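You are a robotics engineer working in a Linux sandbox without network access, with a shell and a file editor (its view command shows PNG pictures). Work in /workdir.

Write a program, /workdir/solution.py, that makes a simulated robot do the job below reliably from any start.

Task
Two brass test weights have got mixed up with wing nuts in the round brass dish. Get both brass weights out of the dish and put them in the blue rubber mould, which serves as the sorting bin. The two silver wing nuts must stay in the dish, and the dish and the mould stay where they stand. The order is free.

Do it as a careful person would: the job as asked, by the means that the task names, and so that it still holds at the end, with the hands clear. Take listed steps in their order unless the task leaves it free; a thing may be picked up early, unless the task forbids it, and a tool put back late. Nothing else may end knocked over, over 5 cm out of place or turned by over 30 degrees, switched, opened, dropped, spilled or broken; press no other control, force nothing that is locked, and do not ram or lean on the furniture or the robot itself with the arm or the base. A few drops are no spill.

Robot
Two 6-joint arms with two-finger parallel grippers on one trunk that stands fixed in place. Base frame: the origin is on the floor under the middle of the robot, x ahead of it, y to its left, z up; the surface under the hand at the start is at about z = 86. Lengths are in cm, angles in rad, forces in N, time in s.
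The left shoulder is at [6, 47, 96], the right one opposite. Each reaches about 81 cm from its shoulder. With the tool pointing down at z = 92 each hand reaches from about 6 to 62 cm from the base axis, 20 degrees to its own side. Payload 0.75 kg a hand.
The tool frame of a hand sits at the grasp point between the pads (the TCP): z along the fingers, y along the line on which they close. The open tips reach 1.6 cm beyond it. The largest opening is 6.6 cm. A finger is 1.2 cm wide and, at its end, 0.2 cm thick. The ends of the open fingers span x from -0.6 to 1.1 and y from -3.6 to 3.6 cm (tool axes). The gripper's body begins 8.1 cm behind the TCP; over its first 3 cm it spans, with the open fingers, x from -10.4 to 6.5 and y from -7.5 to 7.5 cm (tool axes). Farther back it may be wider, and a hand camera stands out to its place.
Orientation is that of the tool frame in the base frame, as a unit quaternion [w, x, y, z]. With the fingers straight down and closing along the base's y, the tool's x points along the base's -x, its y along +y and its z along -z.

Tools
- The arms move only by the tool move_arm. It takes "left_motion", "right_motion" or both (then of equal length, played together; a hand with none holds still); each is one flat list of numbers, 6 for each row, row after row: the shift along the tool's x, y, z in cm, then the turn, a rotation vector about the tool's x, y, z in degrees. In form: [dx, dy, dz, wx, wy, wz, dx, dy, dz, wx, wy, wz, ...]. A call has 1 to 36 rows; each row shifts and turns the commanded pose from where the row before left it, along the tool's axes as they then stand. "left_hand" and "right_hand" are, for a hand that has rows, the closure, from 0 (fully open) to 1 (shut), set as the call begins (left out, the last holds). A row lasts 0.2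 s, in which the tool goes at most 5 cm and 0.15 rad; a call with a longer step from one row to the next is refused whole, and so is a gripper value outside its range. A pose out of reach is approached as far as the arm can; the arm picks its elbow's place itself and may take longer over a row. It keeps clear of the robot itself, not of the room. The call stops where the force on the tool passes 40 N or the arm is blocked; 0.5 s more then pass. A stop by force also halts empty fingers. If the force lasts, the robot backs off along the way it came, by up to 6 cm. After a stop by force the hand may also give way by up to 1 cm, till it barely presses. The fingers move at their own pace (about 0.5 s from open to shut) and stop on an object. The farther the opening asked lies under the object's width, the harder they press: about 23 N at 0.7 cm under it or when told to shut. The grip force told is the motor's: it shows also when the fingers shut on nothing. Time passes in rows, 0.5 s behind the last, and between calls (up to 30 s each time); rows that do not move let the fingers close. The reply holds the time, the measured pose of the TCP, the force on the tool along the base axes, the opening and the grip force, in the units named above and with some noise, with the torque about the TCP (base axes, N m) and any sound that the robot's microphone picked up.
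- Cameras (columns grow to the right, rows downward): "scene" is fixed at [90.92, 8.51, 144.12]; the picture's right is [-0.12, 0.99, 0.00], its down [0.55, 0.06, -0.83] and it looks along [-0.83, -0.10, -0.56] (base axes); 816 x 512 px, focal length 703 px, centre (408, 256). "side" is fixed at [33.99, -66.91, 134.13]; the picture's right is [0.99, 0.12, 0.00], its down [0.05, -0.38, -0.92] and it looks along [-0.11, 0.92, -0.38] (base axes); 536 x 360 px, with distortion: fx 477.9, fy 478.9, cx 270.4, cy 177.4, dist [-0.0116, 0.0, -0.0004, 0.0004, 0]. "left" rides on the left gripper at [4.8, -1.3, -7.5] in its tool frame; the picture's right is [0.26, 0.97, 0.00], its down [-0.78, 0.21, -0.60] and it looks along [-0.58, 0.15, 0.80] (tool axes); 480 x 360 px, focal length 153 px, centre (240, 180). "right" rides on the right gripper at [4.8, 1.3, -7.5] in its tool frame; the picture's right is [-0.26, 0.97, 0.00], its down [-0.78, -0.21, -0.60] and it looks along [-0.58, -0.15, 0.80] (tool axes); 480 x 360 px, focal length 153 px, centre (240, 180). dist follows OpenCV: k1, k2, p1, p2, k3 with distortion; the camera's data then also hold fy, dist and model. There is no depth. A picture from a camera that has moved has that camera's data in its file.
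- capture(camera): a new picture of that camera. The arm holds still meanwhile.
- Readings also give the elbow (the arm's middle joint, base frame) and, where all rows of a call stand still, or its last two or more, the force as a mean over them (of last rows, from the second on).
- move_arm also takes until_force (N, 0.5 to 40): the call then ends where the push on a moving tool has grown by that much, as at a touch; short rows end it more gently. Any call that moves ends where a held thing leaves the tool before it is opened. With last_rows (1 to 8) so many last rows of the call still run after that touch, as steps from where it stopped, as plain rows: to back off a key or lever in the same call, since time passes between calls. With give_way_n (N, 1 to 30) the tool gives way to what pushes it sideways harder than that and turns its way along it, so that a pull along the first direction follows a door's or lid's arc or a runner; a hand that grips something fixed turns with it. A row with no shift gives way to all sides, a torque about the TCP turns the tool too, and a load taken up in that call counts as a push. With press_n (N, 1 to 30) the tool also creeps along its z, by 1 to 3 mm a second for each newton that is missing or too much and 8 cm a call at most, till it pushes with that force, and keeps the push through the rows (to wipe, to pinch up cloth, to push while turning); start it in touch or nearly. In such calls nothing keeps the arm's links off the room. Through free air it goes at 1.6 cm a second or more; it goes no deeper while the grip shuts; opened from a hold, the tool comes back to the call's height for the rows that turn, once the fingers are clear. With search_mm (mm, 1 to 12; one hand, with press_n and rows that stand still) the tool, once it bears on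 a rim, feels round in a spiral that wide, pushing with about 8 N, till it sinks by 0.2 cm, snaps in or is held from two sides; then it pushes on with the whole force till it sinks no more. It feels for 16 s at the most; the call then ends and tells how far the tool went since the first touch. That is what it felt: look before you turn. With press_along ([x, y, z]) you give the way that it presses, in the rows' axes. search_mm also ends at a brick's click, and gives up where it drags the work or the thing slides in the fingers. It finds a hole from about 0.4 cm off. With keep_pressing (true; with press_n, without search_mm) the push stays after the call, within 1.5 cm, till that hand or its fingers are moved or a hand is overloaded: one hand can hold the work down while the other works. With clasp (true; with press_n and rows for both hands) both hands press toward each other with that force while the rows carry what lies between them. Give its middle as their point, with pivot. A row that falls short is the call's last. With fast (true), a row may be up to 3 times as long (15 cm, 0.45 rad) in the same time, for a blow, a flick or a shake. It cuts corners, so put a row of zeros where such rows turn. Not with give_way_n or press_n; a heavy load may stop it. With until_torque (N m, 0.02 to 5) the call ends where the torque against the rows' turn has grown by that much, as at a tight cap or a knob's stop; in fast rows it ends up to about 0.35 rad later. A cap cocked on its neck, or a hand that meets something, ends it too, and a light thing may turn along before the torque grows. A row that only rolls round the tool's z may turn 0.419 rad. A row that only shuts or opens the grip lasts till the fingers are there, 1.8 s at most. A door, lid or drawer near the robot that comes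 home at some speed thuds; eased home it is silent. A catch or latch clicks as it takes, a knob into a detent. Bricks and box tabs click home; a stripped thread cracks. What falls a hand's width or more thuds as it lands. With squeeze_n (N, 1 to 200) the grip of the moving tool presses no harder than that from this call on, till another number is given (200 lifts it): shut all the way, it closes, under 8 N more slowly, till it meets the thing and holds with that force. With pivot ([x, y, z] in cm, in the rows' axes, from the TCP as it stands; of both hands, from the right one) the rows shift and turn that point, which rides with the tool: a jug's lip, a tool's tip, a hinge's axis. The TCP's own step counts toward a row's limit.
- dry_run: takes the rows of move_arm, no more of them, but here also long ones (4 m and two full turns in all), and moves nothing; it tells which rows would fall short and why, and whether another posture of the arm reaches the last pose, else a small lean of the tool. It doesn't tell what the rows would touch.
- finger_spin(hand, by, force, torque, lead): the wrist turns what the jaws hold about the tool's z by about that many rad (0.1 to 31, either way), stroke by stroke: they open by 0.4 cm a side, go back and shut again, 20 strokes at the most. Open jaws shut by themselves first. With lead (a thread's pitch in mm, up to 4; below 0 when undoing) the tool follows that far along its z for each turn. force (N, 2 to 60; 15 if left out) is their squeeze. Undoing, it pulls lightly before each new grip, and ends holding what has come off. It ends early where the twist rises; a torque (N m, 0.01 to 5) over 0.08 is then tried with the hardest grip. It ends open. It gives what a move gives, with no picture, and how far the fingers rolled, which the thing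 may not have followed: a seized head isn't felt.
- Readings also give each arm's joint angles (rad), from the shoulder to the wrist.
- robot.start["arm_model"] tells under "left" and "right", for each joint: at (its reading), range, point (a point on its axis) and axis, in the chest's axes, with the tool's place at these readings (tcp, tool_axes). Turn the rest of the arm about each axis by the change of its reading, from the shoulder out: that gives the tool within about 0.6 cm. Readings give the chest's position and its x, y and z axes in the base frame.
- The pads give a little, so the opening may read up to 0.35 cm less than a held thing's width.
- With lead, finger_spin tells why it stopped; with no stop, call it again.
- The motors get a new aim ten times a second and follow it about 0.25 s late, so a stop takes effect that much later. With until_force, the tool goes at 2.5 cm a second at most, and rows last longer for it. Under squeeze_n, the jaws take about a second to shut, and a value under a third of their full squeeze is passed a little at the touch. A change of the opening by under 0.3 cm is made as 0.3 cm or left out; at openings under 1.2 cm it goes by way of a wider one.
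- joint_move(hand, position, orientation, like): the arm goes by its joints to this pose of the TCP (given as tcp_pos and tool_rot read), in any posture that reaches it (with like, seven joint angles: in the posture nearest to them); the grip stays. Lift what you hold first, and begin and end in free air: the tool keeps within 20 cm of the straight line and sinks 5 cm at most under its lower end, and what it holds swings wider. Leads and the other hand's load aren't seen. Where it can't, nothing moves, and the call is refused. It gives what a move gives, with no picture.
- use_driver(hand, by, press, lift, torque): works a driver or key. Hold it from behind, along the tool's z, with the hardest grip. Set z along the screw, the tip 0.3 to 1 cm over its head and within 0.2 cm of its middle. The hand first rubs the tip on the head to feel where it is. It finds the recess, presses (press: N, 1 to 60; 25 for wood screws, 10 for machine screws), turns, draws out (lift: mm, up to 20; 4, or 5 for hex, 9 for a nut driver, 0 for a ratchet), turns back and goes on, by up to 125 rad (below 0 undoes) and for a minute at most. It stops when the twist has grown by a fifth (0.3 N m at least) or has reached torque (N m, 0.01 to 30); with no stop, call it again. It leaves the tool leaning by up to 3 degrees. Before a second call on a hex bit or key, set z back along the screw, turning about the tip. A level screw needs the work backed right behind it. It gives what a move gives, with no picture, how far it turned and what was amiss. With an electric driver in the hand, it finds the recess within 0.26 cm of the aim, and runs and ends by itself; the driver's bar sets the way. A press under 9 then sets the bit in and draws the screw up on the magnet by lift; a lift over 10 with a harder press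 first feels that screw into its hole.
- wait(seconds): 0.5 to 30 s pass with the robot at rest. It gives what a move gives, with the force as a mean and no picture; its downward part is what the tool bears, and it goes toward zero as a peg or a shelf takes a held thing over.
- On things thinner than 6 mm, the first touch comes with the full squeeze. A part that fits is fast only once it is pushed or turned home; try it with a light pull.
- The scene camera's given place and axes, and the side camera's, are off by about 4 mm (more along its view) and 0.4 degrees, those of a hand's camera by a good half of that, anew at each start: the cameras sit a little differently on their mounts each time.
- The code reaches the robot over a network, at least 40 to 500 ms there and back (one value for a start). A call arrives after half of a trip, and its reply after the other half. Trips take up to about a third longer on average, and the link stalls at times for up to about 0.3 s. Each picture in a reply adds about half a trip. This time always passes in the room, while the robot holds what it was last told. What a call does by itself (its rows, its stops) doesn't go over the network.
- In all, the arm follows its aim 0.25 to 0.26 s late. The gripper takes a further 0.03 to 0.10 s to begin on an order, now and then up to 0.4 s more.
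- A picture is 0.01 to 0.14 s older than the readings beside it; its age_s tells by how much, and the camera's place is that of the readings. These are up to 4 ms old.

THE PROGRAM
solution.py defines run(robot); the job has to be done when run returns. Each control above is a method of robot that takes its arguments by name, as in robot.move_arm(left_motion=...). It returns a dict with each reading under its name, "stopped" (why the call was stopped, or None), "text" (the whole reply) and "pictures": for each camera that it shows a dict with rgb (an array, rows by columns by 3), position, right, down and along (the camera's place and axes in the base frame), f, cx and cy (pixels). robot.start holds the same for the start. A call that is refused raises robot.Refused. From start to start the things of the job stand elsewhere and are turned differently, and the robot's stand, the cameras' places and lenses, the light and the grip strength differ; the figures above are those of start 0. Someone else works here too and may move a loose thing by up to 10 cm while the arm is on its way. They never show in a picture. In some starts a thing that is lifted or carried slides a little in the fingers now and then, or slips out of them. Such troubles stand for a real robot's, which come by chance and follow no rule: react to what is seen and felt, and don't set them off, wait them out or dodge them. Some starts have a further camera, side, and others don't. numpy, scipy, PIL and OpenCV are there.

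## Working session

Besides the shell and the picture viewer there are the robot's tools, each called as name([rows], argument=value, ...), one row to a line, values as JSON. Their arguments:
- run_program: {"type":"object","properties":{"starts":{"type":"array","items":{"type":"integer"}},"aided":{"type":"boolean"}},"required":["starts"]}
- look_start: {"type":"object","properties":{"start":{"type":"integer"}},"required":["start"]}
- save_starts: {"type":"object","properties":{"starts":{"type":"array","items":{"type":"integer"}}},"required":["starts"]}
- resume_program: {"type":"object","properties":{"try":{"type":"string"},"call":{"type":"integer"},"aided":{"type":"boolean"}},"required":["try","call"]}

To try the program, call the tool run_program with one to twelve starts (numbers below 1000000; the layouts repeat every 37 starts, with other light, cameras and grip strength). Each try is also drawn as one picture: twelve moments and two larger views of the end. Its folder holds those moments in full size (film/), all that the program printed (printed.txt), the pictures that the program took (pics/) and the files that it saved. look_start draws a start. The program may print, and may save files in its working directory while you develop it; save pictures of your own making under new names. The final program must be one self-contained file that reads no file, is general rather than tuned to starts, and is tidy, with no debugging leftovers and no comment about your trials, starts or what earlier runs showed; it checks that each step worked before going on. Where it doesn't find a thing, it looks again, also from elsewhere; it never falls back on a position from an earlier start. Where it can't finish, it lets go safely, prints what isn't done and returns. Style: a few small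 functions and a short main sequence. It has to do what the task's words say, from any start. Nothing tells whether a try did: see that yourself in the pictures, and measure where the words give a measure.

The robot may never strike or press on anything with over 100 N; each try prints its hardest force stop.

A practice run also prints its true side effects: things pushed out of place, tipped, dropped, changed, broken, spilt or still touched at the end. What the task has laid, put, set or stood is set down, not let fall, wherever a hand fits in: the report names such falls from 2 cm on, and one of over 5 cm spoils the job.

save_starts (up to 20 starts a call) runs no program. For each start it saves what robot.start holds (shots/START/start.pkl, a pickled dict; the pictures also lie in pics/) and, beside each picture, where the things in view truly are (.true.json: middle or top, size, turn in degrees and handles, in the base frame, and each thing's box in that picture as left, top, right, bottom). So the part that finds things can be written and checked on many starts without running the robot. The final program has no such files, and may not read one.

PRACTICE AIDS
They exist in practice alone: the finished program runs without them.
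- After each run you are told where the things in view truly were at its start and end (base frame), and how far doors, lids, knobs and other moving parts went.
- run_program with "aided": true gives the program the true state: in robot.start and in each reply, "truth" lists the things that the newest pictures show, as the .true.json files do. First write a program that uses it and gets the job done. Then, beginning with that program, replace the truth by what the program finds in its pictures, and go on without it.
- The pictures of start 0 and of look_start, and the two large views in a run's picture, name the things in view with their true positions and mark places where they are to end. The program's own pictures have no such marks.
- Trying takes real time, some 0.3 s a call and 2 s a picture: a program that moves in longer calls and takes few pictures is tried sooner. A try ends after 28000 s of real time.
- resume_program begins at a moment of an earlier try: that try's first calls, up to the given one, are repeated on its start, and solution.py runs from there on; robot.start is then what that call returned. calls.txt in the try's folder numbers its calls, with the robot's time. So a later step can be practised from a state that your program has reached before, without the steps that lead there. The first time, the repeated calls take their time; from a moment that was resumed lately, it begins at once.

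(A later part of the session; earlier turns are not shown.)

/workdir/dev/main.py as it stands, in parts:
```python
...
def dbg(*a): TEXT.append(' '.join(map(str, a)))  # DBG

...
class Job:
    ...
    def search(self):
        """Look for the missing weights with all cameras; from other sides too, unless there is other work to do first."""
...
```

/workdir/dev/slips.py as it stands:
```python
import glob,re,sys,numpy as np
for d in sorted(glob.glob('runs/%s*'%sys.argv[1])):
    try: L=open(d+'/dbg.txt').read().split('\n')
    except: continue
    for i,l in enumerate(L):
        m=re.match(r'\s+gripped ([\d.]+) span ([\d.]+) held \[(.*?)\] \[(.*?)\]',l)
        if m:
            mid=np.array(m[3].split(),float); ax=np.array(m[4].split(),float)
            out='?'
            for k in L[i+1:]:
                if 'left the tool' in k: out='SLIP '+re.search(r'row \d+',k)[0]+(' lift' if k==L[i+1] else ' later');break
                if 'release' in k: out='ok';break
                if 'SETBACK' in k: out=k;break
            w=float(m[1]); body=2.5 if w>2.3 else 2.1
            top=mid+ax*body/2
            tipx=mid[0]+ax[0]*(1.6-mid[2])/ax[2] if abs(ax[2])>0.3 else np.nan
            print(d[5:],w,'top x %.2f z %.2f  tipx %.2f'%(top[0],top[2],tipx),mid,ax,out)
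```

View /workdir/runs/023_start50/film.png

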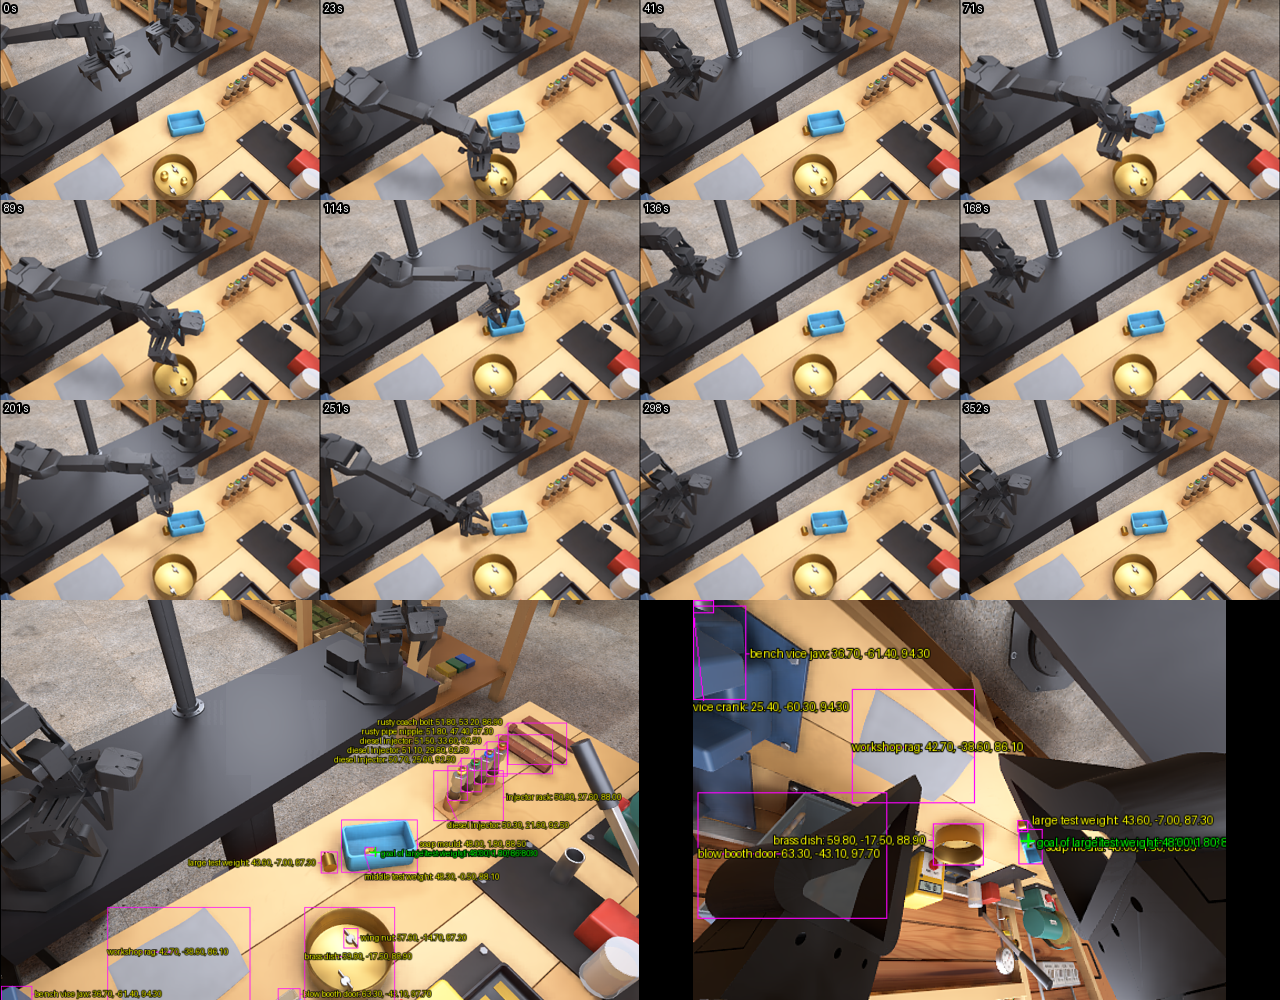

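```bash
cd /workdir; cat runs/023_start50/printed.txt | tail -30 | cut -c1-250; ls runs/023_start50/pics | tail; python3 dev/slips.py 023
```

```text
Looking again: the weight slipped out.
Looking again: the small weight is no longer where it was.
Looking again: the fingers did not get round the weight.
Looking again: the right arm is held up.
Looking again: the right arm is held up.
Looking again: the right arm is held up.
Looking again: the right arm is held up.
Looking again: the right arm is held up.
Looking again: the right arm is held up.
Looking again: the right arm is held up.
Looking again: the right arm is held up.
Looking again: the right arm is held up.
Looking again: the right arm is held up.
Looking again: the right arm is held up.
Looking again: the right arm is held up.
Looking again: the right arm is held up.
Looking again: the right arm is held up.
Looking again: the right arm is held up.
Looking again: the right arm is held up.
Looking again: the right arm is held up.
Not seen in the mould: the small weight.
Not seen lying in the dish as before: a wing nut.
143_right.json
143_right.png
147_right.json
147_right.png
152_right.json
152_right.png
156_right.json
156_right.png
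161_right.json
161_right.png
023_start39 0.86 top x 0.77 z 2.33  tipx 0.62 [0.98 0.03 3.36] [-0.2   0.01 -0.98] ok
023_start39 2.07 top x -0.13 z 0.31  tipx 0.46 [ 0.31 -0.1   1.27] [-0.42  0.01 -0.91] ok
023_start44 0.88 top x 0.86 z 2.32  tipx 0.60 [ 1.22 -0.18  3.31] [-0.34  0.   -0.94] SLIP row 8 lift
023_start44 0.84 top x 1.07 z 1.89  tipx 0.86 [1.68 0.25 2.74] [-0.58 -0.01 -0.81] SLIP row 1 later
023_start44 2.48 top x -0.20 z 1.79  tipx 0.37 [ 0.99 -0.47  1.39] [-0.95 -0.    0.32] ok
023_start44 2.08 top x 1.82 z 0.75  tipx -0.03 [ 0.86 -0.01  1.19] [ 0.91  0.01 -0.42] SLIP row 7 lift
023_start44 2.08 top x 1.57 z 0.51  tipx 0.25 [ 0.76 -0.11  1.18] [ 0.77 -0.03 -0.64] ok
023_start47 0.83 top x 1.04 z 1.89  tipx 0.79 [ 1.72 -0.05  2.69] [-0.65  0.01 -0.76] ok
023_start47 0.88 top x 1.24 z 2.23  tipx 0.92 [ 1.71 -0.06  3.16] [-0.45 -0.   -0.89] ok
023_start50 0.86 top x 0.95 z 2.34  tipx 0.76 [1.21 0.   3.36] [-0.25 -0.02 -0.97] SLIP row 9 later
023_start50 2.09 top x -0.09 z 0.78  tipx 0.32 [ 0.38 -0.1   1.71] [-0.45 -0.01 -0.89] ok
023_start51 2.5 top x 0.77 z -0.14  tipx 0.35 [ 0.48 -0.02  1.07] [ 0.23  0.   -0.97] ok
023_start51 0.84 top x 0.55 z 2.02  tipx 0.51 [ 0.63 -0.03  3.07] [-0.08  0.02 -1.  ] ok
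023_start52 0.0 top x 0.86 z 2.30  tipx 0.63 [1.2  0.07 3.3 ] [-0.32  0.   -0.95] SETBACK the grip missed the weight
023_start52 2.05 top x 0.15 z 0.54  tipx 0.70 [0.63 0.11 1.47] [-0.46 -0.   -0.89] ok
023_start52 0.86 top x 0.90 z 2.32  tipx 0.53 [1.38 0.13 3.25] [-0.46 -0.01 -0.89] ok
023_start53 0.9 top x 0.94 z 2.37  tipx 0.68 [ 1.28 -0.06  3.37] [-0.32  0.   -0.95] ok
023_start53 2.52 top x -0.01 z -0.32  tipx 0.40 [ 0.25 -0.04  0.91] [-0.21  0.01 -0.98] ok
023_start53 2.09 top x -0.35 z 0.37  tipx 0.31 [ 0.14 -0.1   1.29] [-0.47  0.   -0.88] ok
023_start53 2.09 top x 0.09 z 0.30  tipx 0.31 [0.27 0.12 1.34] [-0.17  0.01 -0.99] ok
023_start54 0.88 top x 0.77 z 2.46  tipx 0.51 [ 1.06 -0.15  3.47] [-0.28 -0.   -0.96] ok
023_start54 2.08 top x -0.02 z 0.71  tipx 0.39 [ 0.42 -0.05  1.67] [-0.42 -0.   -0.91] ok
023_start55 2.48 top x 0.94 z -0.32  tipx 0.40 [0.6  0.07 0.88] [ 0.27  0.01 -0.96] ok
023_start55 2.07 top x -0.23 z 0.55  tipx 0.16 [ 0.14 -0.05  1.54] [-0.35 -0.   -0.94] SLIP row 1 later
023_start55 2.07 top x 1.35 z 0.58  tipx nan [0.32 0.01 0.78] [ 0.98  0.02 -0.19] ok
023_start69 0.84 top x 1.15 z 1.96  tipx 0.79 [1.91 0.03 2.69] [-0.72  0.   -0.7 ] ok
023_start69 0.87 top x 1.05 z 2.24  tipx 0.72 [1.53 0.14 3.17] [-0.46 -0.   -0.89] SLIP row 8 lift
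023_start69 0.87 top x 1.26 z 2.21  tipx 0.96 [ 1.72 -0.14  3.15] [-0.44  0.   -0.9 ] SLIP row 8 lift
023_start69 2.49 top x -0.52 z 1.74  tipx -0.31 [ 0.53 -0.13  1.06] [-0.84 -0.09  0.54] SLIP row 8 lift
023_start69 2.49 top x -0.54 z 1.77  tipx -0.29 [0.5  0.09 1.07] [-0.83 -0.07  0.56] ok
023_start69 2.49 top x 1.55 z 0.62  tipx nan [ 0.34 -0.07  0.93] [ 0.97  0.02 -0.25] ok
```

```bash
cd /workdir; grep -v "err \[" runs/023_start69/dbg.txt | grep -v "found\|      mould\|track\|hold\|handover" | cut -c1-190 | head -190
```

```text
      dish [59.66 -8.49] level 0.08 [-0.   0.1] score 0.86
  inspect dish [59.66 -8.49 86.4 ] right 0.0 missing ['large', 'small']
      dish [60.99 -7.65] level -0.33 [-3.3 -1.3] score 1.01
TRIP small [63.34 -5.6  87.5 ] [-0. -0.  1.]
    trip right to None cost 11.5: [-4. 40.  2.] [ 1.7  -1.    0.42] gap 0.74 tall 0.0 stretch 58.0 pos [63.   -5.81 90.71] -> [-6. 43.] [ 1.2   0.28  2.08 -1.23] gap 0.68 tall 0.0 stretch 57
    trip left to None cost 1.3: [13.  7.  1.] [1.7  1.73 0.39] gap 3.04 tall 0.0 stretch 56.7 pos [38.08 -1.14 90.35] -> [88.  8.] [ 1.2   0.29 -0.38  1.94] gap 0.72 tall 0.0 stretch 54.2 po
    trip right to None cost 7.6: [14. 36.  2.] [1.61 1.12 0.45] gap 2.94 tall 0.0 stretch 44.9 pos [37.77 -1.17 90.34] -> [-7. 43.] [ 1.2   1.34  2.03 -0.23] gap 0.66 tall 0.0 stretch 57.9 p
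    trip right to [38. -1. 86.] cost 9.6: [-15.  50.  -1.] [1.15 1.67 0.36] gap 0.76 tall 0.0 stretch 58.0 pos [63.   -5.84 90.7 ] -> [ 2. 44.] [ 1.2   0.32 -0.1  -4.48] gap 0.72 tall 0.0 st
    trip left to None cost 1.3: [13.  8. -1.] [1.68 1.72 0.38] gap 3.04 tall 0.0 stretch 56.6 pos [38.09 -1.24 90.35] -> [87.  9.] [ 1.2   0.27 -0.31  2.01] gap 0.73 tall 0.0 stretch 54.3 po
    trip right to None cost 7.8: [-25.  37.  -1.] [1.7  1.11 0.41] gap 2.94 tall 0.0 stretch 44.8 pos [37.78 -1.29 90.34] -> [-5. 43.] [ 1.19  1.38  2.11 -0.05] gap 0.66 tall 0.0 stretch 57.
    ROUTE right None [87.5, 11.5, 94.1, 16.9]
    at +6.5: [63.21 -6.33 97.06] stretch 57.22 t 39.0
      dish [61.09 -8.26] level -0.42 [-5.1 -2.2] score 1.03
    trip right to None cost 15.7: [-30.  47.   3.] [ 1.59 -1.    0.39] gap 0.30 tall 0.0 stretch 58.1 pos [62.92 -6.08 90.54] -> [-6. 46.] [ 1.19  0.32  2.29 -0.91] gap 0.72 tall 0.0 stretch
    at +3.0: [63.23 -6.33 93.41] stretch 57.45 t 42.5
      dish [61.19 -8.18] level 0.02 [-4.6 -2.9] score 1.13
    at +1.0: [63.07 -6.16 91.55] stretch 58.00 t 44.5
    at +0.0: [63.   -5.98 90.58] stretch 58.40 t 46.3
    miss [-0.14 -0.03  0.1 ]
    gripped 0.84 span 0.92 held [1.91 0.03 2.69] [-0.72  0.   -0.7 ]
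    at +6.5: [62.86 -5.92 96.4 ] stretch 57.35 t 50.9
    set down right at None cost 2.4: [-6. 44.] [ 1.2   0.31  2.18 -1.31] gap 0.71 tall 0.0 stretch 57.2 pos [50.94  7.78 91.2 ]
    at +6.5: [51.05  7.83 97.77] stretch 57.45 t 57.3
    set down right at None cost 3.5: [-7. 48.] [ 1.2   0.29  2.1  -1.14] gap 0.69 tall 0.0 stretch 57.6 pos [52.18  8.27 91.37]
    at +3.0: [52.16  8.03 94.  ] stretch 57.34 t 59.8
    set down right at None cost 3.7: [-6. 48.] [ 1.2   0.3   1.95 -1.24] gap 0.70 tall 0.0 stretch 57.6 pos [52.28  8.32 91.39]
    at +1.0: [52.47  8.18 92.38] stretch 57.42 t 61.9
    at +0.0: [52.51  8.03 91.47] stretch 57.73 t 63.8
    release at [52.78  8.74 88.16] [ 0.08 -0.15  0.99] fall 0.38
    at +6.5: [52.56  8.04 98.08] stretch 57.48 t 68.4
  inspect mould [50.73  9.97 86.5 ] right 0.0 missing []
TRIP large [ 58.77 -10.36  87.67] [-0. -0.  1.]
    trip right to None cost 14.8: [ 4. 32. -3.] [ 1.22 -1.    0.52] gap 0.43 tall 0.0 stretch 54.8 pos [ 58.66 -10.45  91.26] -> [-0. 43.] [ 1.19  0.83 -1.6   0.41] gap 0.71 tall 0.0 stretch
    trip left to None cost 2.1: [11.  8. -0.] [1.69 1.88 0.38] gap 3.49 tall 0.0 stretch 56.6 pos [38.08 -1.12 90.8 ] -> [85.  3.] [ 1.19  0.44 -1.88  0.64] gap 0.72 tall 0.0 stretch 55.8 po
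    trip right to None cost 11.2: [ 3. 40. -1.] [1.65 1.13 0.49] gap 3.37 tall 0.0 stretch 42.4 pos [37.67 -1.29 90.72] -> [-5. 48.] [ 1.2   1.42 -0.43  1.68] gap 0.69 tall 0.0 stretch 58.1 
    trip right to [38. -1. 86.] cost 9.7: [10. 23.  0.] [ 1.43 -1.    0.44] gap 0.59 tall 0.0 stretch 58.2 pos [ 58.75 -10.37  91.24] -> [ 3. 20.] [ 1.2   0.33  2.39 -0.71] gap 0.73 tall 0.0
    trip left to None cost 2.3: [-19.   8.  -1.] [1.7  1.74 0.39] gap 3.49 tall 0.0 stretch 56.7 pos [38.11 -1.21 90.8 ] -> [-81.   6.] [ 1.2   0.43 -1.49  0.72] gap 0.72 tall 0.0 stretch 55
    trip right to None cost 11.3: [ 8. 38.  4.] [1.67 1.19 0.48] gap 3.37 tall 0.0 stretch 42.3 pos [37.7  -1.39 90.72] -> [-5. 48.] [ 1.2   1.41 -0.34  1.58] gap 0.69 tall 0.0 stretch 58.1 
    ROUTE right None [86.9, 14.8, 94.8, 18.0]
    at +6.5: [ 58.78 -10.59  98.35] stretch 56.55 t 100.5
      dish [61.24 -7.78] level -0.50 [-3.8 -1.9] score 1.08
    trip right to None cost 17.6: [-22.  29.   0.] [ 1.09 -1.    0.5 ] gap 0.34 tall 0.0 stretch 56.8 pos [ 58.66 -10.03  91.33] -> [-3. 43.] [ 1.19  0.77 -1.83  0.58] gap 0.66 tall 0.0 stre
    at +3.0: [ 58.69 -10.23  93.92] stretch 57.44 t 105.1
      dish [61.04 -7.79] level -0.38 [-3.3 -2.1] score 1.04
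    at +1.0: [58.68 -9.94 92.42] stretch 57.17 t 107.1
      dish [60.96 -7.92] level -0.27 [-3.9 -1.4] score 1.04
    at +0.0: [ 58.75 -10.22  90.92] stretch 56.43 t 110.8
      dish [61.05 -7.89] level -0.31 [-3.7 -2. ] score 1.02
      hidden
    at +0.0: [ 58.78 -10.02  90.93] stretch 56.85 t 113.3
      dish [61.1  -7.77] level -0.21 [-3.5 -1.4] score 1.01
      hidden
    miss [-0.04 -0.16 -0.07]
    gripped 0.87 span 0.92 held [1.53 0.14 3.17] [-0.46 -0.   -0.89]
    STOP 57.345396452528334 stopped in row 8 (right hand): the held thing left the tool; the commanded pose is now the measured one [-13.4, -10.8, -6.2] 118.6
SETBACK the weight slipped out
      dish [59.87 -8.1 ] level 0.04 [ 0.2 -0.1] score 0.87
  inspect dish [59.87 -8.1  86.4 ] right 0.0 missing ['large']
      dish [61.01 -7.84] level -0.49 [-3.4 -1.9] score 1.03
TRIP large [ 58.74 -10.53  87.68] [-0. -0.  1.]
    trip right to None cost 13.9: [16. 25.  1.] [ 1.66 -1.    0.45] gap 0.43 tall 0.0 stretch 57.5 pos [ 58.71 -10.58  91.24] -> [-4. 37.] [ 1.18  0.92 -1.74 -0.04] gap 0.67 tall 0.0 stretch
    trip right to [38. -1. 86.] cost 10.0: [13. 23. -0.] [ 1.69 -1.    0.43] gap 0.51 tall 0.0 stretch 58.2 pos [ 58.72 -10.55  91.24] -> [ 2. 20.] [ 1.2   0.31  1.81 -3.55] gap 0.71 tall 0.
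    trip left to None cost 1.7: [16.  8.  2.] [1.66 1.89 0.43] gap 3.49 tall 0.0 stretch 56.7 pos [38.1  -1.21 90.8 ] -> [90.  7.] [ 1.19  0.22 -1.02  1.54] gap 0.73 tall 0.0 stretch 55.2 po
    trip right to None cost 8.5: [-16.  38.  -2.] [1.66 1.39 0.45] gap 3.37 tall 0.0 stretch 44.3 pos [37.75 -1.31 90.76] -> [-7. 44.] [ 1.1   1.27 -0.16  1.89] gap 0.71 tall 0.0 stretch 57.
    ROUTE right None [91.2, 13.9, 17.7]
    at +6.5: [ 58.83 -10.59  97.67] stretch 57.32 t 150.2
      dish [61.16 -7.82] level -0.64 [-3.7 -1.9] score 1.06
    trip right to None cost 17.3: [-5. 27. -0.] [ 1.53 -1.    0.53] gap 0.26 tall 0.0 stretch 56.8 pos [ 58.93 -10.51  91.18] -> [-5. 40.] [ 1.2   0.53 -1.57  0.74] gap 0.74 tall 0.0 stretch
    at +3.0: [ 59.01 -10.52  94.63] stretch 57.49 t 153.5
      dish [61.08 -7.96] level -0.60 [-3.4 -2.4] score 1.05
    at +1.0: [ 59.09 -10.51  92.17] stretch 57.14 t 155.6
      dish [61.02 -8.07] level -0.62 [-3.6 -2.4] score 1.10
    at +0.0: [ 58.86 -10.53  91.18] stretch 56.86 t 157.3
      dish [61.   -8.15] level -0.65 [-3.6 -2.5] score 1.11
      hidden
    miss [ 0.05  0.17 -0.01]
    gripped 0.87 span 0.92 held [ 1.72 -0.14  3.15] [-0.44  0.   -0.9 ]
    STOP 57.23000728099836 stopped in row 8 (right hand): the held thing left the tool; the commanded pose is now the measured one [-14.9, -10.1, -5.8] 162.2
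SETBACK the weight slipped out
      dish [59.87 -8.15] level 0.03 [ 0.2 -0.1] score 0.85
  inspect dish [59.87 -8.15 86.4 ] right 0.0 missing ['large']
      dish [61.04 -8.07] level -0.57 [-3.7 -2.3] score 1.01
TRIP large [ 61.83 -11.48  87.68] [ 0.81 -0.58  0.01]
    trip right to None cost 53.9: [ 10.  23. -24.] [0.91 0.81 0.74] gap -0.40 tall 0.0 stretch 58.3 pos [ 61.72 -11.29  88.95] -> [-7. 46.] [ 0.84  1.5  -0.1   1.24] gap 0.33 tall 0.0 stretc
    trip right to [38. -1. 86.] cost 42.2: [-68.  26.  18.] [0.79 0.86 0.89] gap -0.97 tall 0.1 stretch 58.6 pos [ 61.67 -11.84  88.88] -> [ 9. 26.] [ 1.2   0.32  3.9  -2.18] gap 0.72 tall 0
    trip left to None cost 2.9: [-58.   7.   4.] [1.7  1.03 0.38] gap 0.72 tall 0.0 stretch 56.8 pos [37.53 -1.84 88.19] -> [-78.   7.] [ 1.19  0.76 -1.15  1.32] gap 0.59 tall 0.0 stretch 57
    trip right to None cost 13.1: [100. -25.  -1.] [1.55 1.02 0.46] gap 0.73 tall 0.0 stretch 55.2 pos [36.91 -0.77 87.84] -> [ 0. 45.] [ 0.62  1.48 -0.37  1.8 ] gap 0.36 tall 0.0 stretch 58
    ROUTE right [38. -1. 86.] [188.7, 53.9, 51.1]
    at +6.5: [ 60.58 -13.24  95.31] stretch 57.53 t 193.3
      dish [60.91 -8.04] level -0.21 [-3.7 -1.2] score 1.06
    trip right to [38. -1. 86.] cost 46.2: [-64.  25.  15.] [0.82 0.73 0.9 ] gap -0.89 tall 0.8 stretch 58.6 pos [ 61.69 -11.85  88.94] -> [23. 24.] [ 1.2   0.32  4.17 -1.43] gap 0.72 tall 0
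    at +3.0: [ 61.16 -12.26  92.12] stretch 57.47 t 196.5
      dish [60.94 -8.08] level -0.17 [-3.8 -1.1] score 0.97
    at +1.0: [ 61.73 -11.59  90.88] stretch 58.22 t 201.0
      dish [60.65 -8.15] level -0.24 [-4.4 -0.9] score 1.08
    at +0.0: [ 61.3  -12.59  90.72] stretch 57.54 t 205.4
      dish [60.21 -9.14] level -0.17 [-3.6 -1.1] score 1.03
    STOP 56.854514032060756 stopped in row 3 (right hand): the force on the tool passed its limit at 40 N (the readings are from after the stop); the commanded pose is now the measured one [
    at +0.0: [ 60.81 -13.59  90.88] stretch 56.85 t 210.2
      dish [ 60.17 -10.09] level -0.27 [-3.2 -2.7] score 1.02
    miss [0.36 1.18 1.91]
SETBACK the fingers did not get round the weight
    at +6.5: [ 59.74 -15.37  96.35] stretch 56.68 t 216.4
      dish [ 57.58 -12.77] level 0.07 [-0.   0.1] score 0.92
  inspect dish [ 57.58 -12.77  86.4 ] right -0.9 missing ['large']
      dish [ 58.72 -12.04] level -0.07 [-2.9 -1.5] score 0.87
TRIP large [ 59.58 -15.41  87.68] [ 0.94 -0.34  0.  ]
    trip right to None cost 23.0: [-46.  39. -16.] [1.13 0.69 0.85] gap -0.03 tall 0.0 stretch 58.2 pos [ 59.34 -14.96  89.01] -> [-7. 43.] [ 0.75  1.36 -0.05  1.78] gap 0.35 tall 0.0 stretc
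    trip right to [38. -1. 86.] cost 15.9: [-47.  33.  -9.] [1.   0.86 0.91] gap -0.09 tall 0.0 stretch 58.4 pos [ 59.54 -15.18  88.94] -> [-7. 33.] [ 1.2   0.34 -1.3   3.29] gap 0.74 tall 0
    trip left to None cost 2.9: [-78.   7.   5.] [1.62 1.02 0.45] gap 0.70 tall 0.0 stretch 56.8 pos [37.2  -1.67 88.2 ] -> [90.  7.] [ 1.13  0.36 -1.57  0.9 ] gap 0.55 tall 0.0 stretch 57.0
    trip right to None cost 13.2: [79. -8. -1.] [1.47 1.   0.4 ] gap 0.87 tall 0.0 stretch 56.8 pos [37.38 -0.75 88.12] -> [-1. 44.] [ 0.85  1.46 -0.29  1.58] gap 0.24 tall 0.0 stretch 58.3 
    ROUTE right None [281.2, 23.0, 24.8]
    at +6.5: [ 59.92 -13.26  95.12] stretch 57.93 t 245.2
      dish [ 58.66 -12.04] level 0.27 [-3.3 -0.8] score 1.00
    trip right to None cost 27.1: [-52.  34.  -7.] [1.01 0.7  0.96] gap -0.06 tall 0.0 stretch 58.3 pos [ 59.53 -15.31  89.17] -> [-6. 41.] [ 0.83  1.48 -0.57  1.82] gap 0.53 tall 0.0 stretc
    at +3.0: [ 59.76 -14.98  92.04] stretch 57.74 t 248.4
      dish [ 58.75 -12.02] level 0.12 [-3.4 -0.8] score 1.01
    at +1.0: [ 59.75 -15.29  90.16] stretch 58.27 t 250.4
    at +0.0: [ 59.84 -15.14  89.32] stretch 58.45 t 254.3
    at +0.0: [ 59.51 -15.69  88.81] stretch 58.30 t 257.9
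    miss [-0.01  0.11 -0.31]
    gripped 2.49 span 2.77 held [ 0.53 -0.13  1.06] [-0.84 -0.09  0.54]
    STOP 57.25325157664324 stopped in row 8 (right hand): the held thing left the tool; the commanded pose is now the measured one [-4.1, -4.7, -2.0] 262.8
SETBACK the weight slipped out
    at +6.5: [ 59.32 -15.42  99.6 ] stretch 57.39 t 265.3
      dish [ 57.27 -13.72] level 0.08 [-0.   0.1] score 0.90
  inspect dish [ 57.27 -13.72  86.4 ] right -0.9 missing ['large']
      dish [ 58.2  -12.99] level 0.04 [-3.2 -1. ] score 1.03
TRIP large [ 58.09 -15.67  87.68] [ 0.94 -0.34  0.  ]
    trip right to None cost 19.1: [-46.  31. -13.] [1.48 0.76 1.04] gap 0.20 tall 0.0 stretch 58.2 pos [ 58.25 -15.37  89.08] -> [-7. 41.] [ 0.73  1.4  -0.3   1.33] gap 0.47 tall 0.0 stretch
    trip right to [38. -1. 86.] cost 10.5: [-50.  27.  -9.] [1.01 0.91 0.81] gap 0.11 tall 0.0 stretch 58.3 pos [ 58.14 -15.5   88.85] -> [ 6. 27.] [ 1.2   0.34  3.02 -1.76] gap 0.74 tall 0.
    trip left to None cost 2.6: [-63.   3.   6.] [1.7  1.01 0.37] gap 0.72 tall 0.0 stretch 57.0 pos [37.39 -1.87 88.19] -> [86.  4.] [ 1.2   0.25 -1.38  1.07] gap 0.53 tall 0.0 stretch 57.0
    trip right to None cost 12.9: [ 94. -21.  -0.] [1.58 1.01 0.45] gap 0.78 tall 0.0 stretch 55.9 pos [37.03 -0.71 87.91] -> [ 1. 45.] [ 0.86  1.45 -0.33  2.02] gap 0.29 tall 0.0 stretch 58
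    ROUTE right [38. -1. 86.] [282.3, 19.1, 19.1]
    at +6.5: [ 58.7  -14.31  96.02] stretch 57.67 t 293.4
      dish [ 58.31 -12.83] level 0.05 [-3.5 -0.7] score 1.15
    trip right to [38. -1. 86.] cost 15.5: [-48.  34. -17.] [0.97 0.96 0.84] gap 0.18 tall 0.0 stretch 58.3 pos [ 58.03 -15.15  88.84] -> [-10.  34.] [ 1.18  0.37  2.82 -1.86] gap 0.77 tall 
    at +3.0: [ 58.17 -14.53  91.58] stretch 58.23 t 296.4
      dish [ 58.36 -12.91] level 0.22 [-3.5 -0.8] score 0.97
    at +1.0: [ 58.19 -14.78  90.02] stretch 58.34 t 298.4
    at +0.0: [ 58.27 -15.43  88.74] stretch 58.41 t 300.3
      hidden
    miss [-0.   -0.07  0.05]
    gripped 2.49 span 2.72 held [0.5  0.09 1.07] [-0.83 -0.07  0.56]
    at +6.5: [ 58.89 -13.55  94.86] stretch 58.20 t 306.0
    set down right at [38. -1. 86.] cost 1.8: [-0. 34.] [ 1.2   0.32 -4.5  -1.96] gap 0.72 tall 0.0 stretch 44.0 pos [37.4  -1.77 88.72]
    at +6.5: [37.43 -1.72 95.7 ] stretch 45.68 t 313.3
    set down right at [38. -1. 86.] cost 1.8: [-0. 34.] [ 1.2   0.33 -4.02 -1.42] gap 0.73 tall 0.0 stretch 44.3 pos [37.38 -1.82 88.8 ]
    at +3.0: [37.59 -1.92 92.06] stretch 45.02 t 316.0
    set down right at [38. -1. 86.] cost 1.7: [-0. 33.] [ 1.2   0.33 -3.46 -2.5 ] gap 0.73 tall 0.0 stretch 44.7 pos [37.39 -1.8  88.82]
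    at +1.0: [37.41 -1.92 89.86] stretch 44.85 t 318.3
    at +0.0: [37.4  -1.94 88.94] stretch 44.66 t 319.9
    release at [37.56 -1.8  87.68] [ 0.56  0.83 -0.01] fall 0.41
    at +6.5: [37.41 -2.3  95.01] stretch 46.21 t 324.4
  inspect None [37.56 -1.8  87.68] right 0.0 missing ['large']
TRIP large [37.44 -1.38 87.28] [0.51 0.86 0.  ]
    trip left to None cost 3.5: [-63.   3.   6.] [1.6  1.02 0.4 ] gap 0.72 tall 0.0 stretch 56.8 pos [37.21 -1.6  88.17] -> [-92.   4.] [ 0.93  0.3  -1.3   1.31] gap 0.52 tall 0.0 stretch 57
    trip right to None cost 16.9: [ 93. -34.  -1.] [1.67 0.94 0.45] gap 0.73 tall 0.0 stretch 56.9 pos [36.63 -0.26 87.71] -> [-6. 52.] [ 0.94  1.61 -0.26  1.13] gap 0.18 tall 0.0 stretch 58
    ROUTE left None [3.5, 16.9]
    at +6.5: [36.61 -1.23 94.5 ] stretch 57.36 t 344.4
    trip left to None cost 7.2: [-67.  14.   0.] [1.63 1.06 0.52] gap 0.86 tall 0.0 stretch 56.9 pos [37.4  -1.11 88.22] -> [-81.  11.] [ 0.93  0.4  -0.94  1.44] gap 0.52 tall 0.0 stretch 57
    at +3.0: [37.35 -1.21 91.37] stretch 57.43 t 347.0
    at +1.0: [37.35 -1.19 88.9 ] stretch 57.18 t 349.9
    at +0.0: [37.3  -1.06 87.93] stretch 56.85 t 353.5
    at +0.0: [37.37 -1.13 88.35] stretch 56.91 t 357.2
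    miss [ 0.06 -0.03  0.06]
    gripped 2.49 span 2.59 held [ 0.34 -0.07  0.93] [ 0.97  0.02 -0.25]
    at +6.5: [37.2  -1.09 94.34] stretch 57.15 t 361.7
    set down left at None cost 2.4: [90. 14.] [ 1.17  0.2  -1.59  0.86] gap 0.53 tall 0.0 stretch 57.8 pos [50.08 12.03 88.91]
    at +6.5: [50.15 12.08 95.29] stretch 57.34 t 370.8
    set down left at None cost 2.0: [89. 14.] [ 1.2   0.48 -1.63  0.84] gap 0.62 tall 0.0 stretch 56.8 pos [48.89 12.76 89.35]
    at +3.0: [48.86 12.78 92.4 ] stretch 57.36 t 373.2
    set down left at None cost 2.0: [88. 15.] [ 1.2   0.22 -1.6   0.83] gap 0.55 tall 0.0 stretch 57.2 pos [49.06 12.59 89.09]
    at +1.0: [49.21 12.4  90.12] stretch 57.48 t 375.5
    at +0.0: [49.12 12.55 89.02] stretch 57.35 t 377.4
    release at [49.26 12.83 87.53] [0.63 0.77 0.1 ] fall -0.31
    at +6.5: [49.22 12.64 95.86] stretch 57.61 t 381.9
  inspect mould [50.13 11.05 86.5 ] left 0.0 missing []
  inspect dish [ 58.36 -12.91  86.4 ] right 0.0 missing []
      dish [ 58.73 -12.52] level -0.41 [-2.7 -1.8] score 1.06
```

View /workdir/runs/023_start69/film.png

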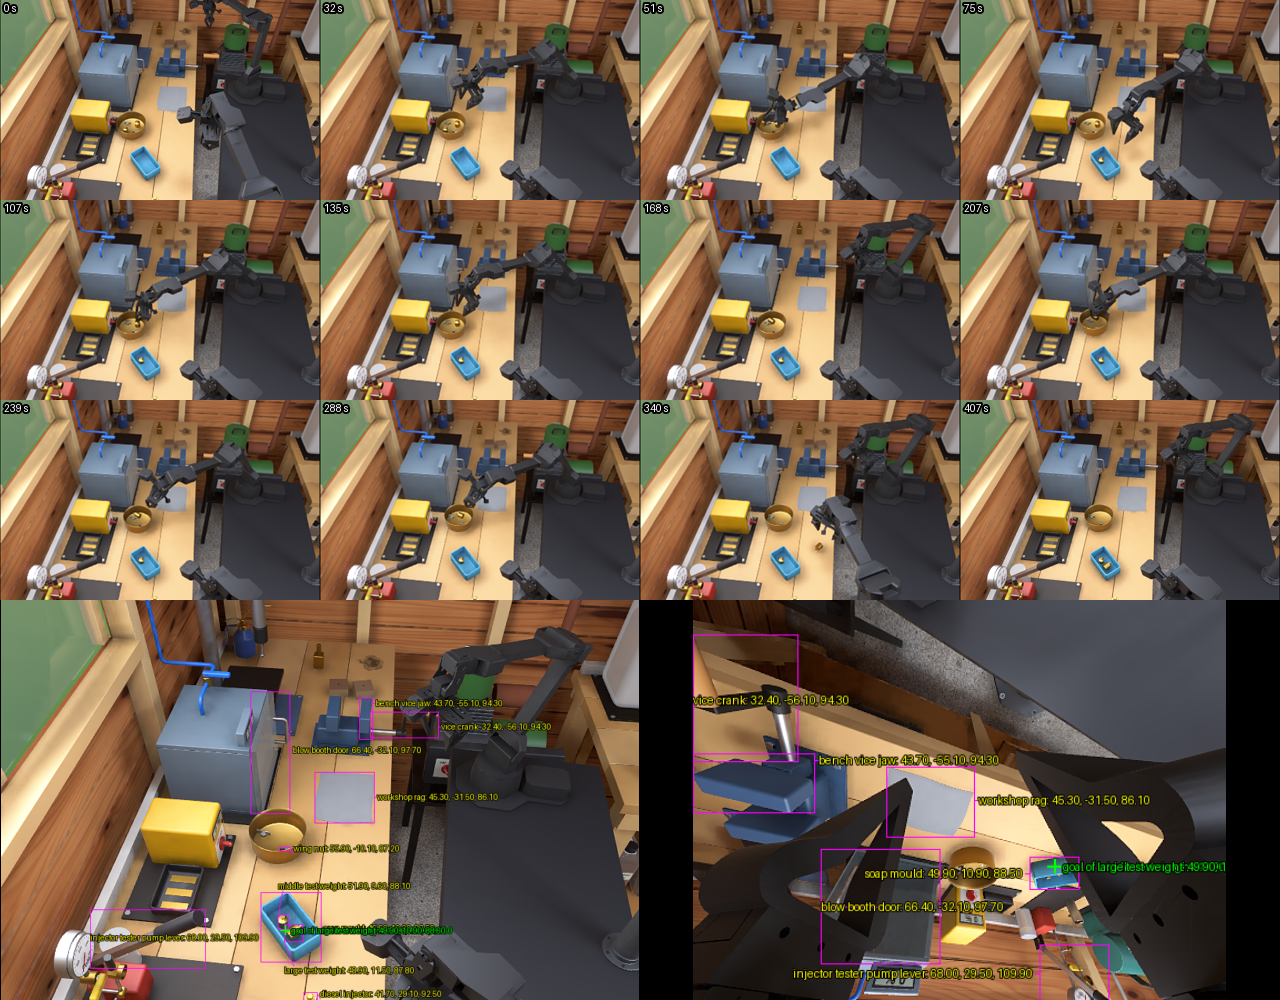

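```bash
cd /workdir; for r in 012 013 014 016 017 021 022 023; do echo $r; python3 dev/slips.py $r 2>/dev/null | awk '{k=($2<1.2 && $2>0.5)?"knob":"body"; n[k]++; if ($0 ~ /SLIP/) s[k]++} END {for (k in n) print k, s[k]+0, "/", n[k]}'; done
```

```text
012
013
body 0 / 15
014
body 6 / 24
016
body 13 / 48
017
body 2 / 10
021
knob 1 / 10
022
body 1 / 26
knob 1 / 8
023
body 3 / 18
knob 5 / 13
```

```bash
cd /workdir; cat dev/t23.py; cat dev/t8.py; cat dev/rep.py; grep -l "mould is no longer" runs/*/printed.txt; nproc
```

```text
from t8 import *
import re
from multiprocessing import Pool
def one(s):
    sc,arms=scene_of(s,('scene',));d=sc.vessels[Dish];spot=sc.handover_spot(arms)
    near=min(arms,key=lambda a:apart(a.shoulder,d.middle))
    o=f'{s:2d} r{apart(near.shoulder,d.middle):.0f}'
    sc.nuts=sc.nuts[:0]
    for mode in ('tang','radial','up'):
      o+='\n  '+mode[:4].ljust(4)
      for a in ring(8):
        out=heading(near.bearing(d.middle)+a)
        if mode=='tang': w=Weight('large',d.middle+4.9*out,np.cross(UP,out)).resting(d.floor)
        elif mode=='radial': w=Weight('large',d.middle+4.2*out,unit(out+np.cross(UP,out))).resting(d.floor)
        else: w=Weight('large',d.middle+4.7*out,UP).resting(d.floor)
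        sc.weights={'large':w}
        c,trip,arm=min([(*plan_trip(sc,a,w,spot),a) for a in arms],key=lambda r:r[0])
        trip_cost(sc,arm,w,spot,trip[None])
        o+=f" |{arm.name[0]}{c:3.0f} g{float(re.match(r'gap (.*?) ',sc.info1)[1]):4.1f} r{0 if mode=='up' else np.degrees(trip[5]):3.0f}"
    return o
if __name__=='__main__': print(*Pool(2).map(one,[22,14,3,4,2,7]),sep='\n')
from v7 import *
import main as M, time
class Fake:
    def __init__(s,st): s.start=st
def scene_of(s,cams=('scene','side')):
    st=start(s);T=truth(s);sc=Scene();arms=[Arm(Fake(st),n) for n in HANDS]
    W={k:np.array(T[n][0]['centre'][:2]) for k,n in(('large','large test weight'),('small','middle test weight'))}
    for v in vessels(s): sc.update(v)
    y=np.radians(T['large test weight'][0]['yaw'])
    sc.nuts={k:Nut(k,np.r_[n['centre'][:2],87.25],heading(y)) for k,n in zip(NUTS,T['wing nut'])};sc.first_headings={k:heading(y) for k in NUTS}
    sc.weights={k:Weight(k,np.r_[W[k],86.4+SIZES[k][1]/2],UP) for k in W}
    sc.chart_anew([View(st['pictures'][n]) for n in cams if n in st['pictures']])
    return sc,arms
if __name__=='__main__':
  for s in map(int,sys.argv[1:]):
    sc,arms=scene_of(s)
    for k in ('large','small'):
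        t=time.time();TEXT.clear()
        try: arm,trip,spot=plan_route(sc,arms,sc.weights[k])
        except Setback as e: print(e)
        print(s,k,f'{time.time()-t:.1f}s');print(*TEXT,sep='\n')
        if spot is not None:
            w=Weight(k,spot+SIZES[k][1]/2*UP,UP);sc.weights[k]=w;arm,trip,spot=plan_route(sc,arms,w)
        pos,rot,span=grasp_pose(arm,sc.weights[k],trip);held=sc.weights[k].in_hand(pos,rot)
        w=held.moved(*set_down_pose(sc,arm,held,None,trip[6:]));sc.weights[k]=Weight(k,np.r_[w.middle[:2],86.5+SIZES[k][1]/2],UP)
import sys,glob,re
pat=re.compile(r'ROUTE|SETBACK|STOP|release|gripped|inspect' if '-v' in sys.argv else r'SETBACK|STOP')
for d in sorted(glob.glob(f'/workdir/runs/{sys.argv[1]}_start*'),key=lambda s:int(s.split('start')[1])):
    try: L=open(d+'/dbg.txt').read().split('\n')
    except Exception: print(d,'no dbg');continue
    print(d.split('/')[-1],'trips',sum(l.startswith('TRIP') for l in L),'inspects',sum('inspect' in l for l in L),'falls',[l.split()[-1] for l in L if 'release' in l],'routes',[l.split('[')[-1][:-1] for l in L if 'ROUTE' in l][:5])
    for l in L:
        if pat.search(l): print('    ',l.strip()[:170])
runs/013_start0/printed.txt
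runs/013_start10/printed.txt
2
```

```bash
cd /workdir; grep -h -A1 "^TRIP" runs/01[4-7]_*/dbg.txt runs/02[0-3]_*/dbg.txt 2>/dev/null | grep "^TRIP" | awk '{print}' | grep -v " 1\. *\]" | head -80; cat runs/023_start69/printed.txt
```

```text
TRIP small [63.22 -7.04 87.5 ] [0.99 0.1  0.11]
TRIP large [52.42 -5.38 87.71] [ 0.78 -0.62  0.01]
TRIP large [ 38.72 -11.12  87.3 ] [-0.58 -0.81 -0.08]
TRIP large [42.8  -4.25 87.3 ] [-0.5  -0.86 -0.09]
TRIP large [ 38.02 -11.29  87.3 ] [-0.61 -0.79 -0.08]
TRIP large [ 38.21 -10.34  87.3 ] [-0.59 -0.8  -0.09]
TRIP large [34.64 13.26 87.29] [0.46 0.88 0.11]
TRIP large [34.92 12.88 87.31] [-0.48 -0.87 -0.07]
TRIP large [35.48 14.17 87.31] [-0.51 -0.86  0.01]
TRIP large [36.08 14.8  87.3 ] [-0.52 -0.85  0.02]
TRIP large [35.7  14.55 87.3 ] [ 0.51  0.86 -0.  ]
TRIP small [ 62.99 -21.65  87.51] [-0.25 -0.96 -0.08]
TRIP small [ 59.62 -17.79  87.53] [-0.97  0.22 -0.05]
TRIP small [ 60.32 -20.    87.51] [-1.    0.08  0.05]
TRIP small [ 60.36 -19.98  87.51] [-1.    0.08  0.05]
TRIP small [ 60.37 -19.98  87.51] [-1.    0.08  0.05]
TRIP small [ 60.36 -19.99  87.51] [-1.    0.08  0.05]
TRIP small [ 60.36 -19.98  87.51] [-1.    0.08  0.05]
TRIP small [ 60.37 -19.97  87.51] [-1.    0.09  0.05]
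TRIP small [ 60.38 -19.95  87.51] [-1.    0.08  0.05]
TRIP small [ 60.42 -19.96  87.51] [-1.    0.08  0.05]
TRIP small [ 60.37 -19.98  87.51] [-1.    0.08  0.05]
TRIP small [ 60.39 -19.95  87.51] [-1.    0.08  0.05]
TRIP small [ 60.4  -19.97  87.51] [-1.    0.08  0.05]
TRIP large [ 60.15 -19.04  87.71] [0.12 0.99 0.05]
TRIP large [ 58.28 -18.77  87.69] [-0.13  0.99  0.04]
TRIP large [41.79 -0.77 87.3 ] [0.6  0.8  0.05]
TRIP large [51.28  2.36 87.31] [ 0.5  -0.87 -0.02]
TRIP small [ 61.51 -12.83  87.5 ] [-1. -0.  0.]
TRIP small [ 61.5  -14.07  87.5 ] [1.   0.05 0.01]
TRIP small [ 61.08 -14.77  87.49] [1.   0.07 0.  ]
TRIP large [ 39.04 -13.89  87.68] [ 0.94  0.34 -0.  ]
TRIP large [54.76 -7.39 87.68] [ 0.94 -0.34  0.  ]
TRIP large [ 41.02 -24.86  87.28] [-0.17 -0.99 -0.  ]
TRIP large [ 41.17 -20.35  87.28] [-0.46 -0.89 -0.  ]
TRIP small [ 45.62 -15.94  87.1 ] [0.46 0.89 0.  ]
TRIP small [39.88  1.11 87.1 ] [0.53 0.85 0.  ]
TRIP small [ 39.32 -14.13  87.5 ] [-0.9   0.43 -0.  ]
TRIP small [ 43.97 -15.58  87.5 ] [-0.81 -0.59 -0.  ]
TRIP large [ 39.92 -18.52  87.67] [ 0.95 -0.31  0.  ]
TRIP large [ 40.75 -19.11  87.68] [ 1.   -0.02  0.  ]
TRIP large [ 42.76 -21.45  87.68] [-1.    0.08 -0.01]
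TRIP large [ 64.24 -24.95  87.67] [0.94 0.34 0.  ]
TRIP small [ 63.04 -20.22  87.5 ] [-0.83  0.56 -0.  ]
TRIP small [ 64.9 -21.2  87.5] [-0.81  0.58 -0.  ]
TRIP small [44.61 -6.74 87.1 ] [ 0.81 -0.58  0.  ]
TRIP small [44.19 -7.11 87.1 ] [-0.82  0.57 -0.  ]
TRIP small [ 41.69 -14.39  87.51] [ 0.19 -0.98  0.  ]
TRIP small [ 39.38 -11.08  87.5 ] [ 0.38 -0.92  0.  ]
TRIP large [ 61.83 -11.48  87.68] [ 0.81 -0.58  0.01]
TRIP large [ 59.58 -15.41  87.68] [ 0.94 -0.34  0.  ]
TRIP large [ 58.09 -15.67  87.68] [ 0.94 -0.34  0.  ]
TRIP large [37.44 -1.38 87.28] [0.51 0.86 0.  ]
Looking again: the weight slipped out.
Looking again: the weight slipped out.
Looking again: the fingers did not get round the weight.
Looking again: the weight slipped out.
Both weights are in the mould.
```

```bash
cd /workdir; python3 - <<'E'
import glob,re,numpy as np
for d in sorted(glob.glob('runs/01[3-9]_*')+glob.glob('runs/02*_*')):
    try: L=open(d+'/dbg.txt').read().split('\n')
    except: 
        L=open(d+'/printed.txt').read().split('\n')
    o=d[5:]
    big=False
    for k in ('dish','mould'):
        P=np.array([[float(x) for x in re.search(r'\[(.*?)\]',l)[1].split()][:2] for l in L if l.startswith('      '+k+' [') and float(l.split()[-1])>0.7])
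        if len(P)<2: continue
        r=np.linalg.norm(P-np.median(P[:4],0),axis=1)
        o+=f' {k} max {r.max():.1f} end {r[-1]:.1f}'
        big|=r.max()>1.9
    if big: print(o)
E
grep -n "no longer" runs/013_start0/printed.txt runs/013_start10/printed.txt
```

```text
013_start1 dish max 2.1 end 2.1 mould max 2.7 end 0.9
013_start10 dish max 0.9 end 0.7 mould max 3.1 end 0.7
013_start3 dish max 0.6 end 0.5 mould max 2.1 end 1.1
014_start16 dish max 2.4 end 1.9 mould max 0.4 end 0.2
014_start19 dish max 2.4 end 0.4 mould max 1.2 end 0.4
014_start32 dish max 0.9 end 0.6 mould max 2.0 end 1.2
016_start32 dish max 1.0 end 0.6 mould max 2.5 end 0.7
016_start39 dish max 1.8 end 1.6 mould max 2.1 end 1.0
016_start44 dish max 3.3 end 3.0 mould max 2.3 end 2.3
020_start32 dish max 9.6 end 9.0 mould max 2.8 end 1.1
022_start1 dish max 2.5 end 0.2 mould max 1.3 end 0.3
022_start34 dish max 2.0 end 2.0 mould max 1.1 end 0.9
023_start53 dish max 2.3 end 0.1 mould max 0.4 end 0.1
023_start69 dish max 6.7 end 4.9 mould max 1.4 end 0.9
runs/013_start0/printed.txt:1:Looking again: the mould is no longer where it was.
runs/013_start10/printed.txt:1:Looking again: the small weight is no longer where it was.
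runs/013_start10/printed.txt:2:Looking again: the mould is no longer where it was.
```

```bash
cd /workdir; python3 - <<'E'
import glob,re,numpy as np
np.set_printoptions(precision=2,suppress=True)
n=0
Z=[]
for d in sorted(glob.glob('runs/01[6-9]_*')+glob.glob('runs/02*_*')):
    try: L=open(d+'/dbg.txt').read().split('\n')
    except: continue
    E=[];mode=''
    for l in L:
        if 'ROUTE' in l: mode='pick'
        if 'set down' in l: mode='put'
        if 'PINCH' in l: mode='pinch'
        if 'err [' in l: E.append([float(x) for x in re.search(r'\[(.*?)\]',l)[1].split()])
        elif l.startswith('    at +'):
            h=float(l.split('+')[1].split(':')[0])
            if E and h<6:
                n+=1;Z.append(E[0][2])
                if max(e[2] for e in E)>0.55: print(d[5:],mode,h,E)
            E=[]
        elif 'STOP' not in l: E=[]
print(n,np.percentile(Z,[1,5,50,95,99]))
E
```

```text
016_start32 pick 0.0 [[0.28, -0.13, 0.69], [0.18, -0.14, 0.63], [0.19, -0.14, 0.52]]
016_start44 pick 1.0 [[0.13, 0.29, 0.65], [0.15, 0.09, -0.17]]
016_start44 pick 1.0 [[0.39, -0.12, 0.96], [-0.12, -0.05, -0.34], [-0.34, 0.04, -0.47]]
016_start44 pick 3.0 [[0.3, -0.42, 1.39], [0.42, -0.36, 1.39], [0.35, -0.31, 1.08]]
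016_start44 pick 1.0 [[0.45, -0.61, 2.47], [0.3, -0.5, 1.49], [0.45, -0.35, 1.53]]
016_start44 pick 0.0 [[0.45, -0.44, 0.89], [0.51, -0.43, 1.51], [0.55, -0.46, 1.63]]
016_start47 pick 0.0 [[0.12, 0.09, 0.73], [0.1, 0.06, 0.57], [0.05, -0.05, 0.15]]
016_start47 pick 1.0 [[0.19, 0.18, 0.67], [0.16, 0.13, 0.28], [0.06, 0.16, 0.03]]
016_start47 pick 0.0 [[-0.32, -0.11, 0.48], [-0.3, -0.09, 0.93], [-0.1, 0.1, 0.75]]
016_start6 put 0.0 [[0.1, -0.09, -0.23], [0.16, 0.22, 0.56], [-0.1, -0.01, -0.37]]
020_start32 pick 1.0 [[0.17, -0.3, -0.19], [0.28, -0.04, 0.61], [0.27, 0.12, 0.67]]
020_start32 pick 0.0 [[0.15, 0.51, 1.28], [0.17, 0.5, 1.26], [0.05, 0.35, 1.24]]
020_start32 pick 0.0 [[-0.08, 0.46, 1.05], [0.05, 0.46, 0.95], [0.32, 0.52, 0.75]]
020_start32 pick 0.0 [[0.06, 0.4, 0.9], [0.29, 0.38, 0.68], [0.07, -0.1, 0.14]]
020_start32 pinch 3.0 [[0.43, -0.36, 1.56], [-0.02, 0.42, -0.39], [-0.15, 0.2, -0.42]]
020_start32 pinch 1.0 [[0.05, 0.09, 1.31], [0.18, 0.13, 1.29], [0.21, 0.12, 1.3]]
020_start32 pinch 0.0 [[0.25, 0.09, 2.28], [0.25, 0.11, 2.31], [0.25, 0.11, 2.38]]
020_start32 pinch 1.0 [[0.0, 0.03, 1.27], [0.05, 0.04, 1.27], [0.21, 0.11, 1.3]]
020_start32 pinch 0.0 [[0.34, 0.1, 2.28], [0.31, 0.09, 2.33], [0.36, 0.07, 2.34]]
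020_start32 pinch 1.0 [[-0.1, 0.02, 1.09], [0.01, 0.12, 1.11], [0.33, 0.21, 1.14]]
020_start32 pinch 0.0 [[0.24, 0.16, 2.17], [0.28, 0.16, 2.18], [0.28, 0.14, 2.21]]
021_start10 put 3.0 [[-0.02, 0.27, 0.6], [0.02, -0.06, -0.18]]
022_start1 put 3.0 [[0.41, -0.05, 0.83], [-0.29, 0.09, -0.46], [-0.01, -0.05, -0.05]]
022_start31 put 1.0 [[-0.17, 0.33, 1.47], [-0.11, -0.19, -0.8], [0.12, -0.06, -0.24]]
023_start44 put 0.0 [[-0.04, 0.2, 0.65], [0.04, 0.09, 0.56], [0.15, 0.01, 0.37]]
023_start47 pick 3.0 [[0.09, 0.07, 0.57], [0.06, 0.11, 0.08]]
023_start50 pick 3.0 [[0.0, -0.24, 2.56], [-0.22, 0.6, 1.97], [-0.1, 0.66, 2.14]]
023_start50 pick 1.0 [[0.11, 1.07, 3.37], [-0.22, 1.69, 3.4], [-0.1, 1.2, 2.74]]
023_start50 pick 0.0 [[0.15, 0.95, 2.22], [-0.12, 1.53, 2.52], [0.15, 1.26, 2.27]]
023_start50 pick 0.0 [[0.28, 1.13, 2.16], [0.27, 1.12, 2.15], [0.33, 1.07, 2.16]]
023_start69 pick 1.0 [[0.06, 0.36, 1.26], [0.19, 0.57, 0.96], [0.14, 0.47, 0.88]]
023_start69 pick 0.0 [[0.23, 0.16, 1.7], [0.33, 0.21, 1.65], [0.24, 0.12, 1.64]]
023_start69 pick 0.0 [[0.26, 0.23, 1.88], [0.26, 0.12, 1.8], [0.13, 0.13, 1.91]]
023_start69 pick 0.0 [[0.1, 0.06, 0.67], [0.15, 0.11, 0.63], [0.13, 0.26, 0.24]]
918 [-0.59 -0.31  0.02  0.46  1.68]
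```

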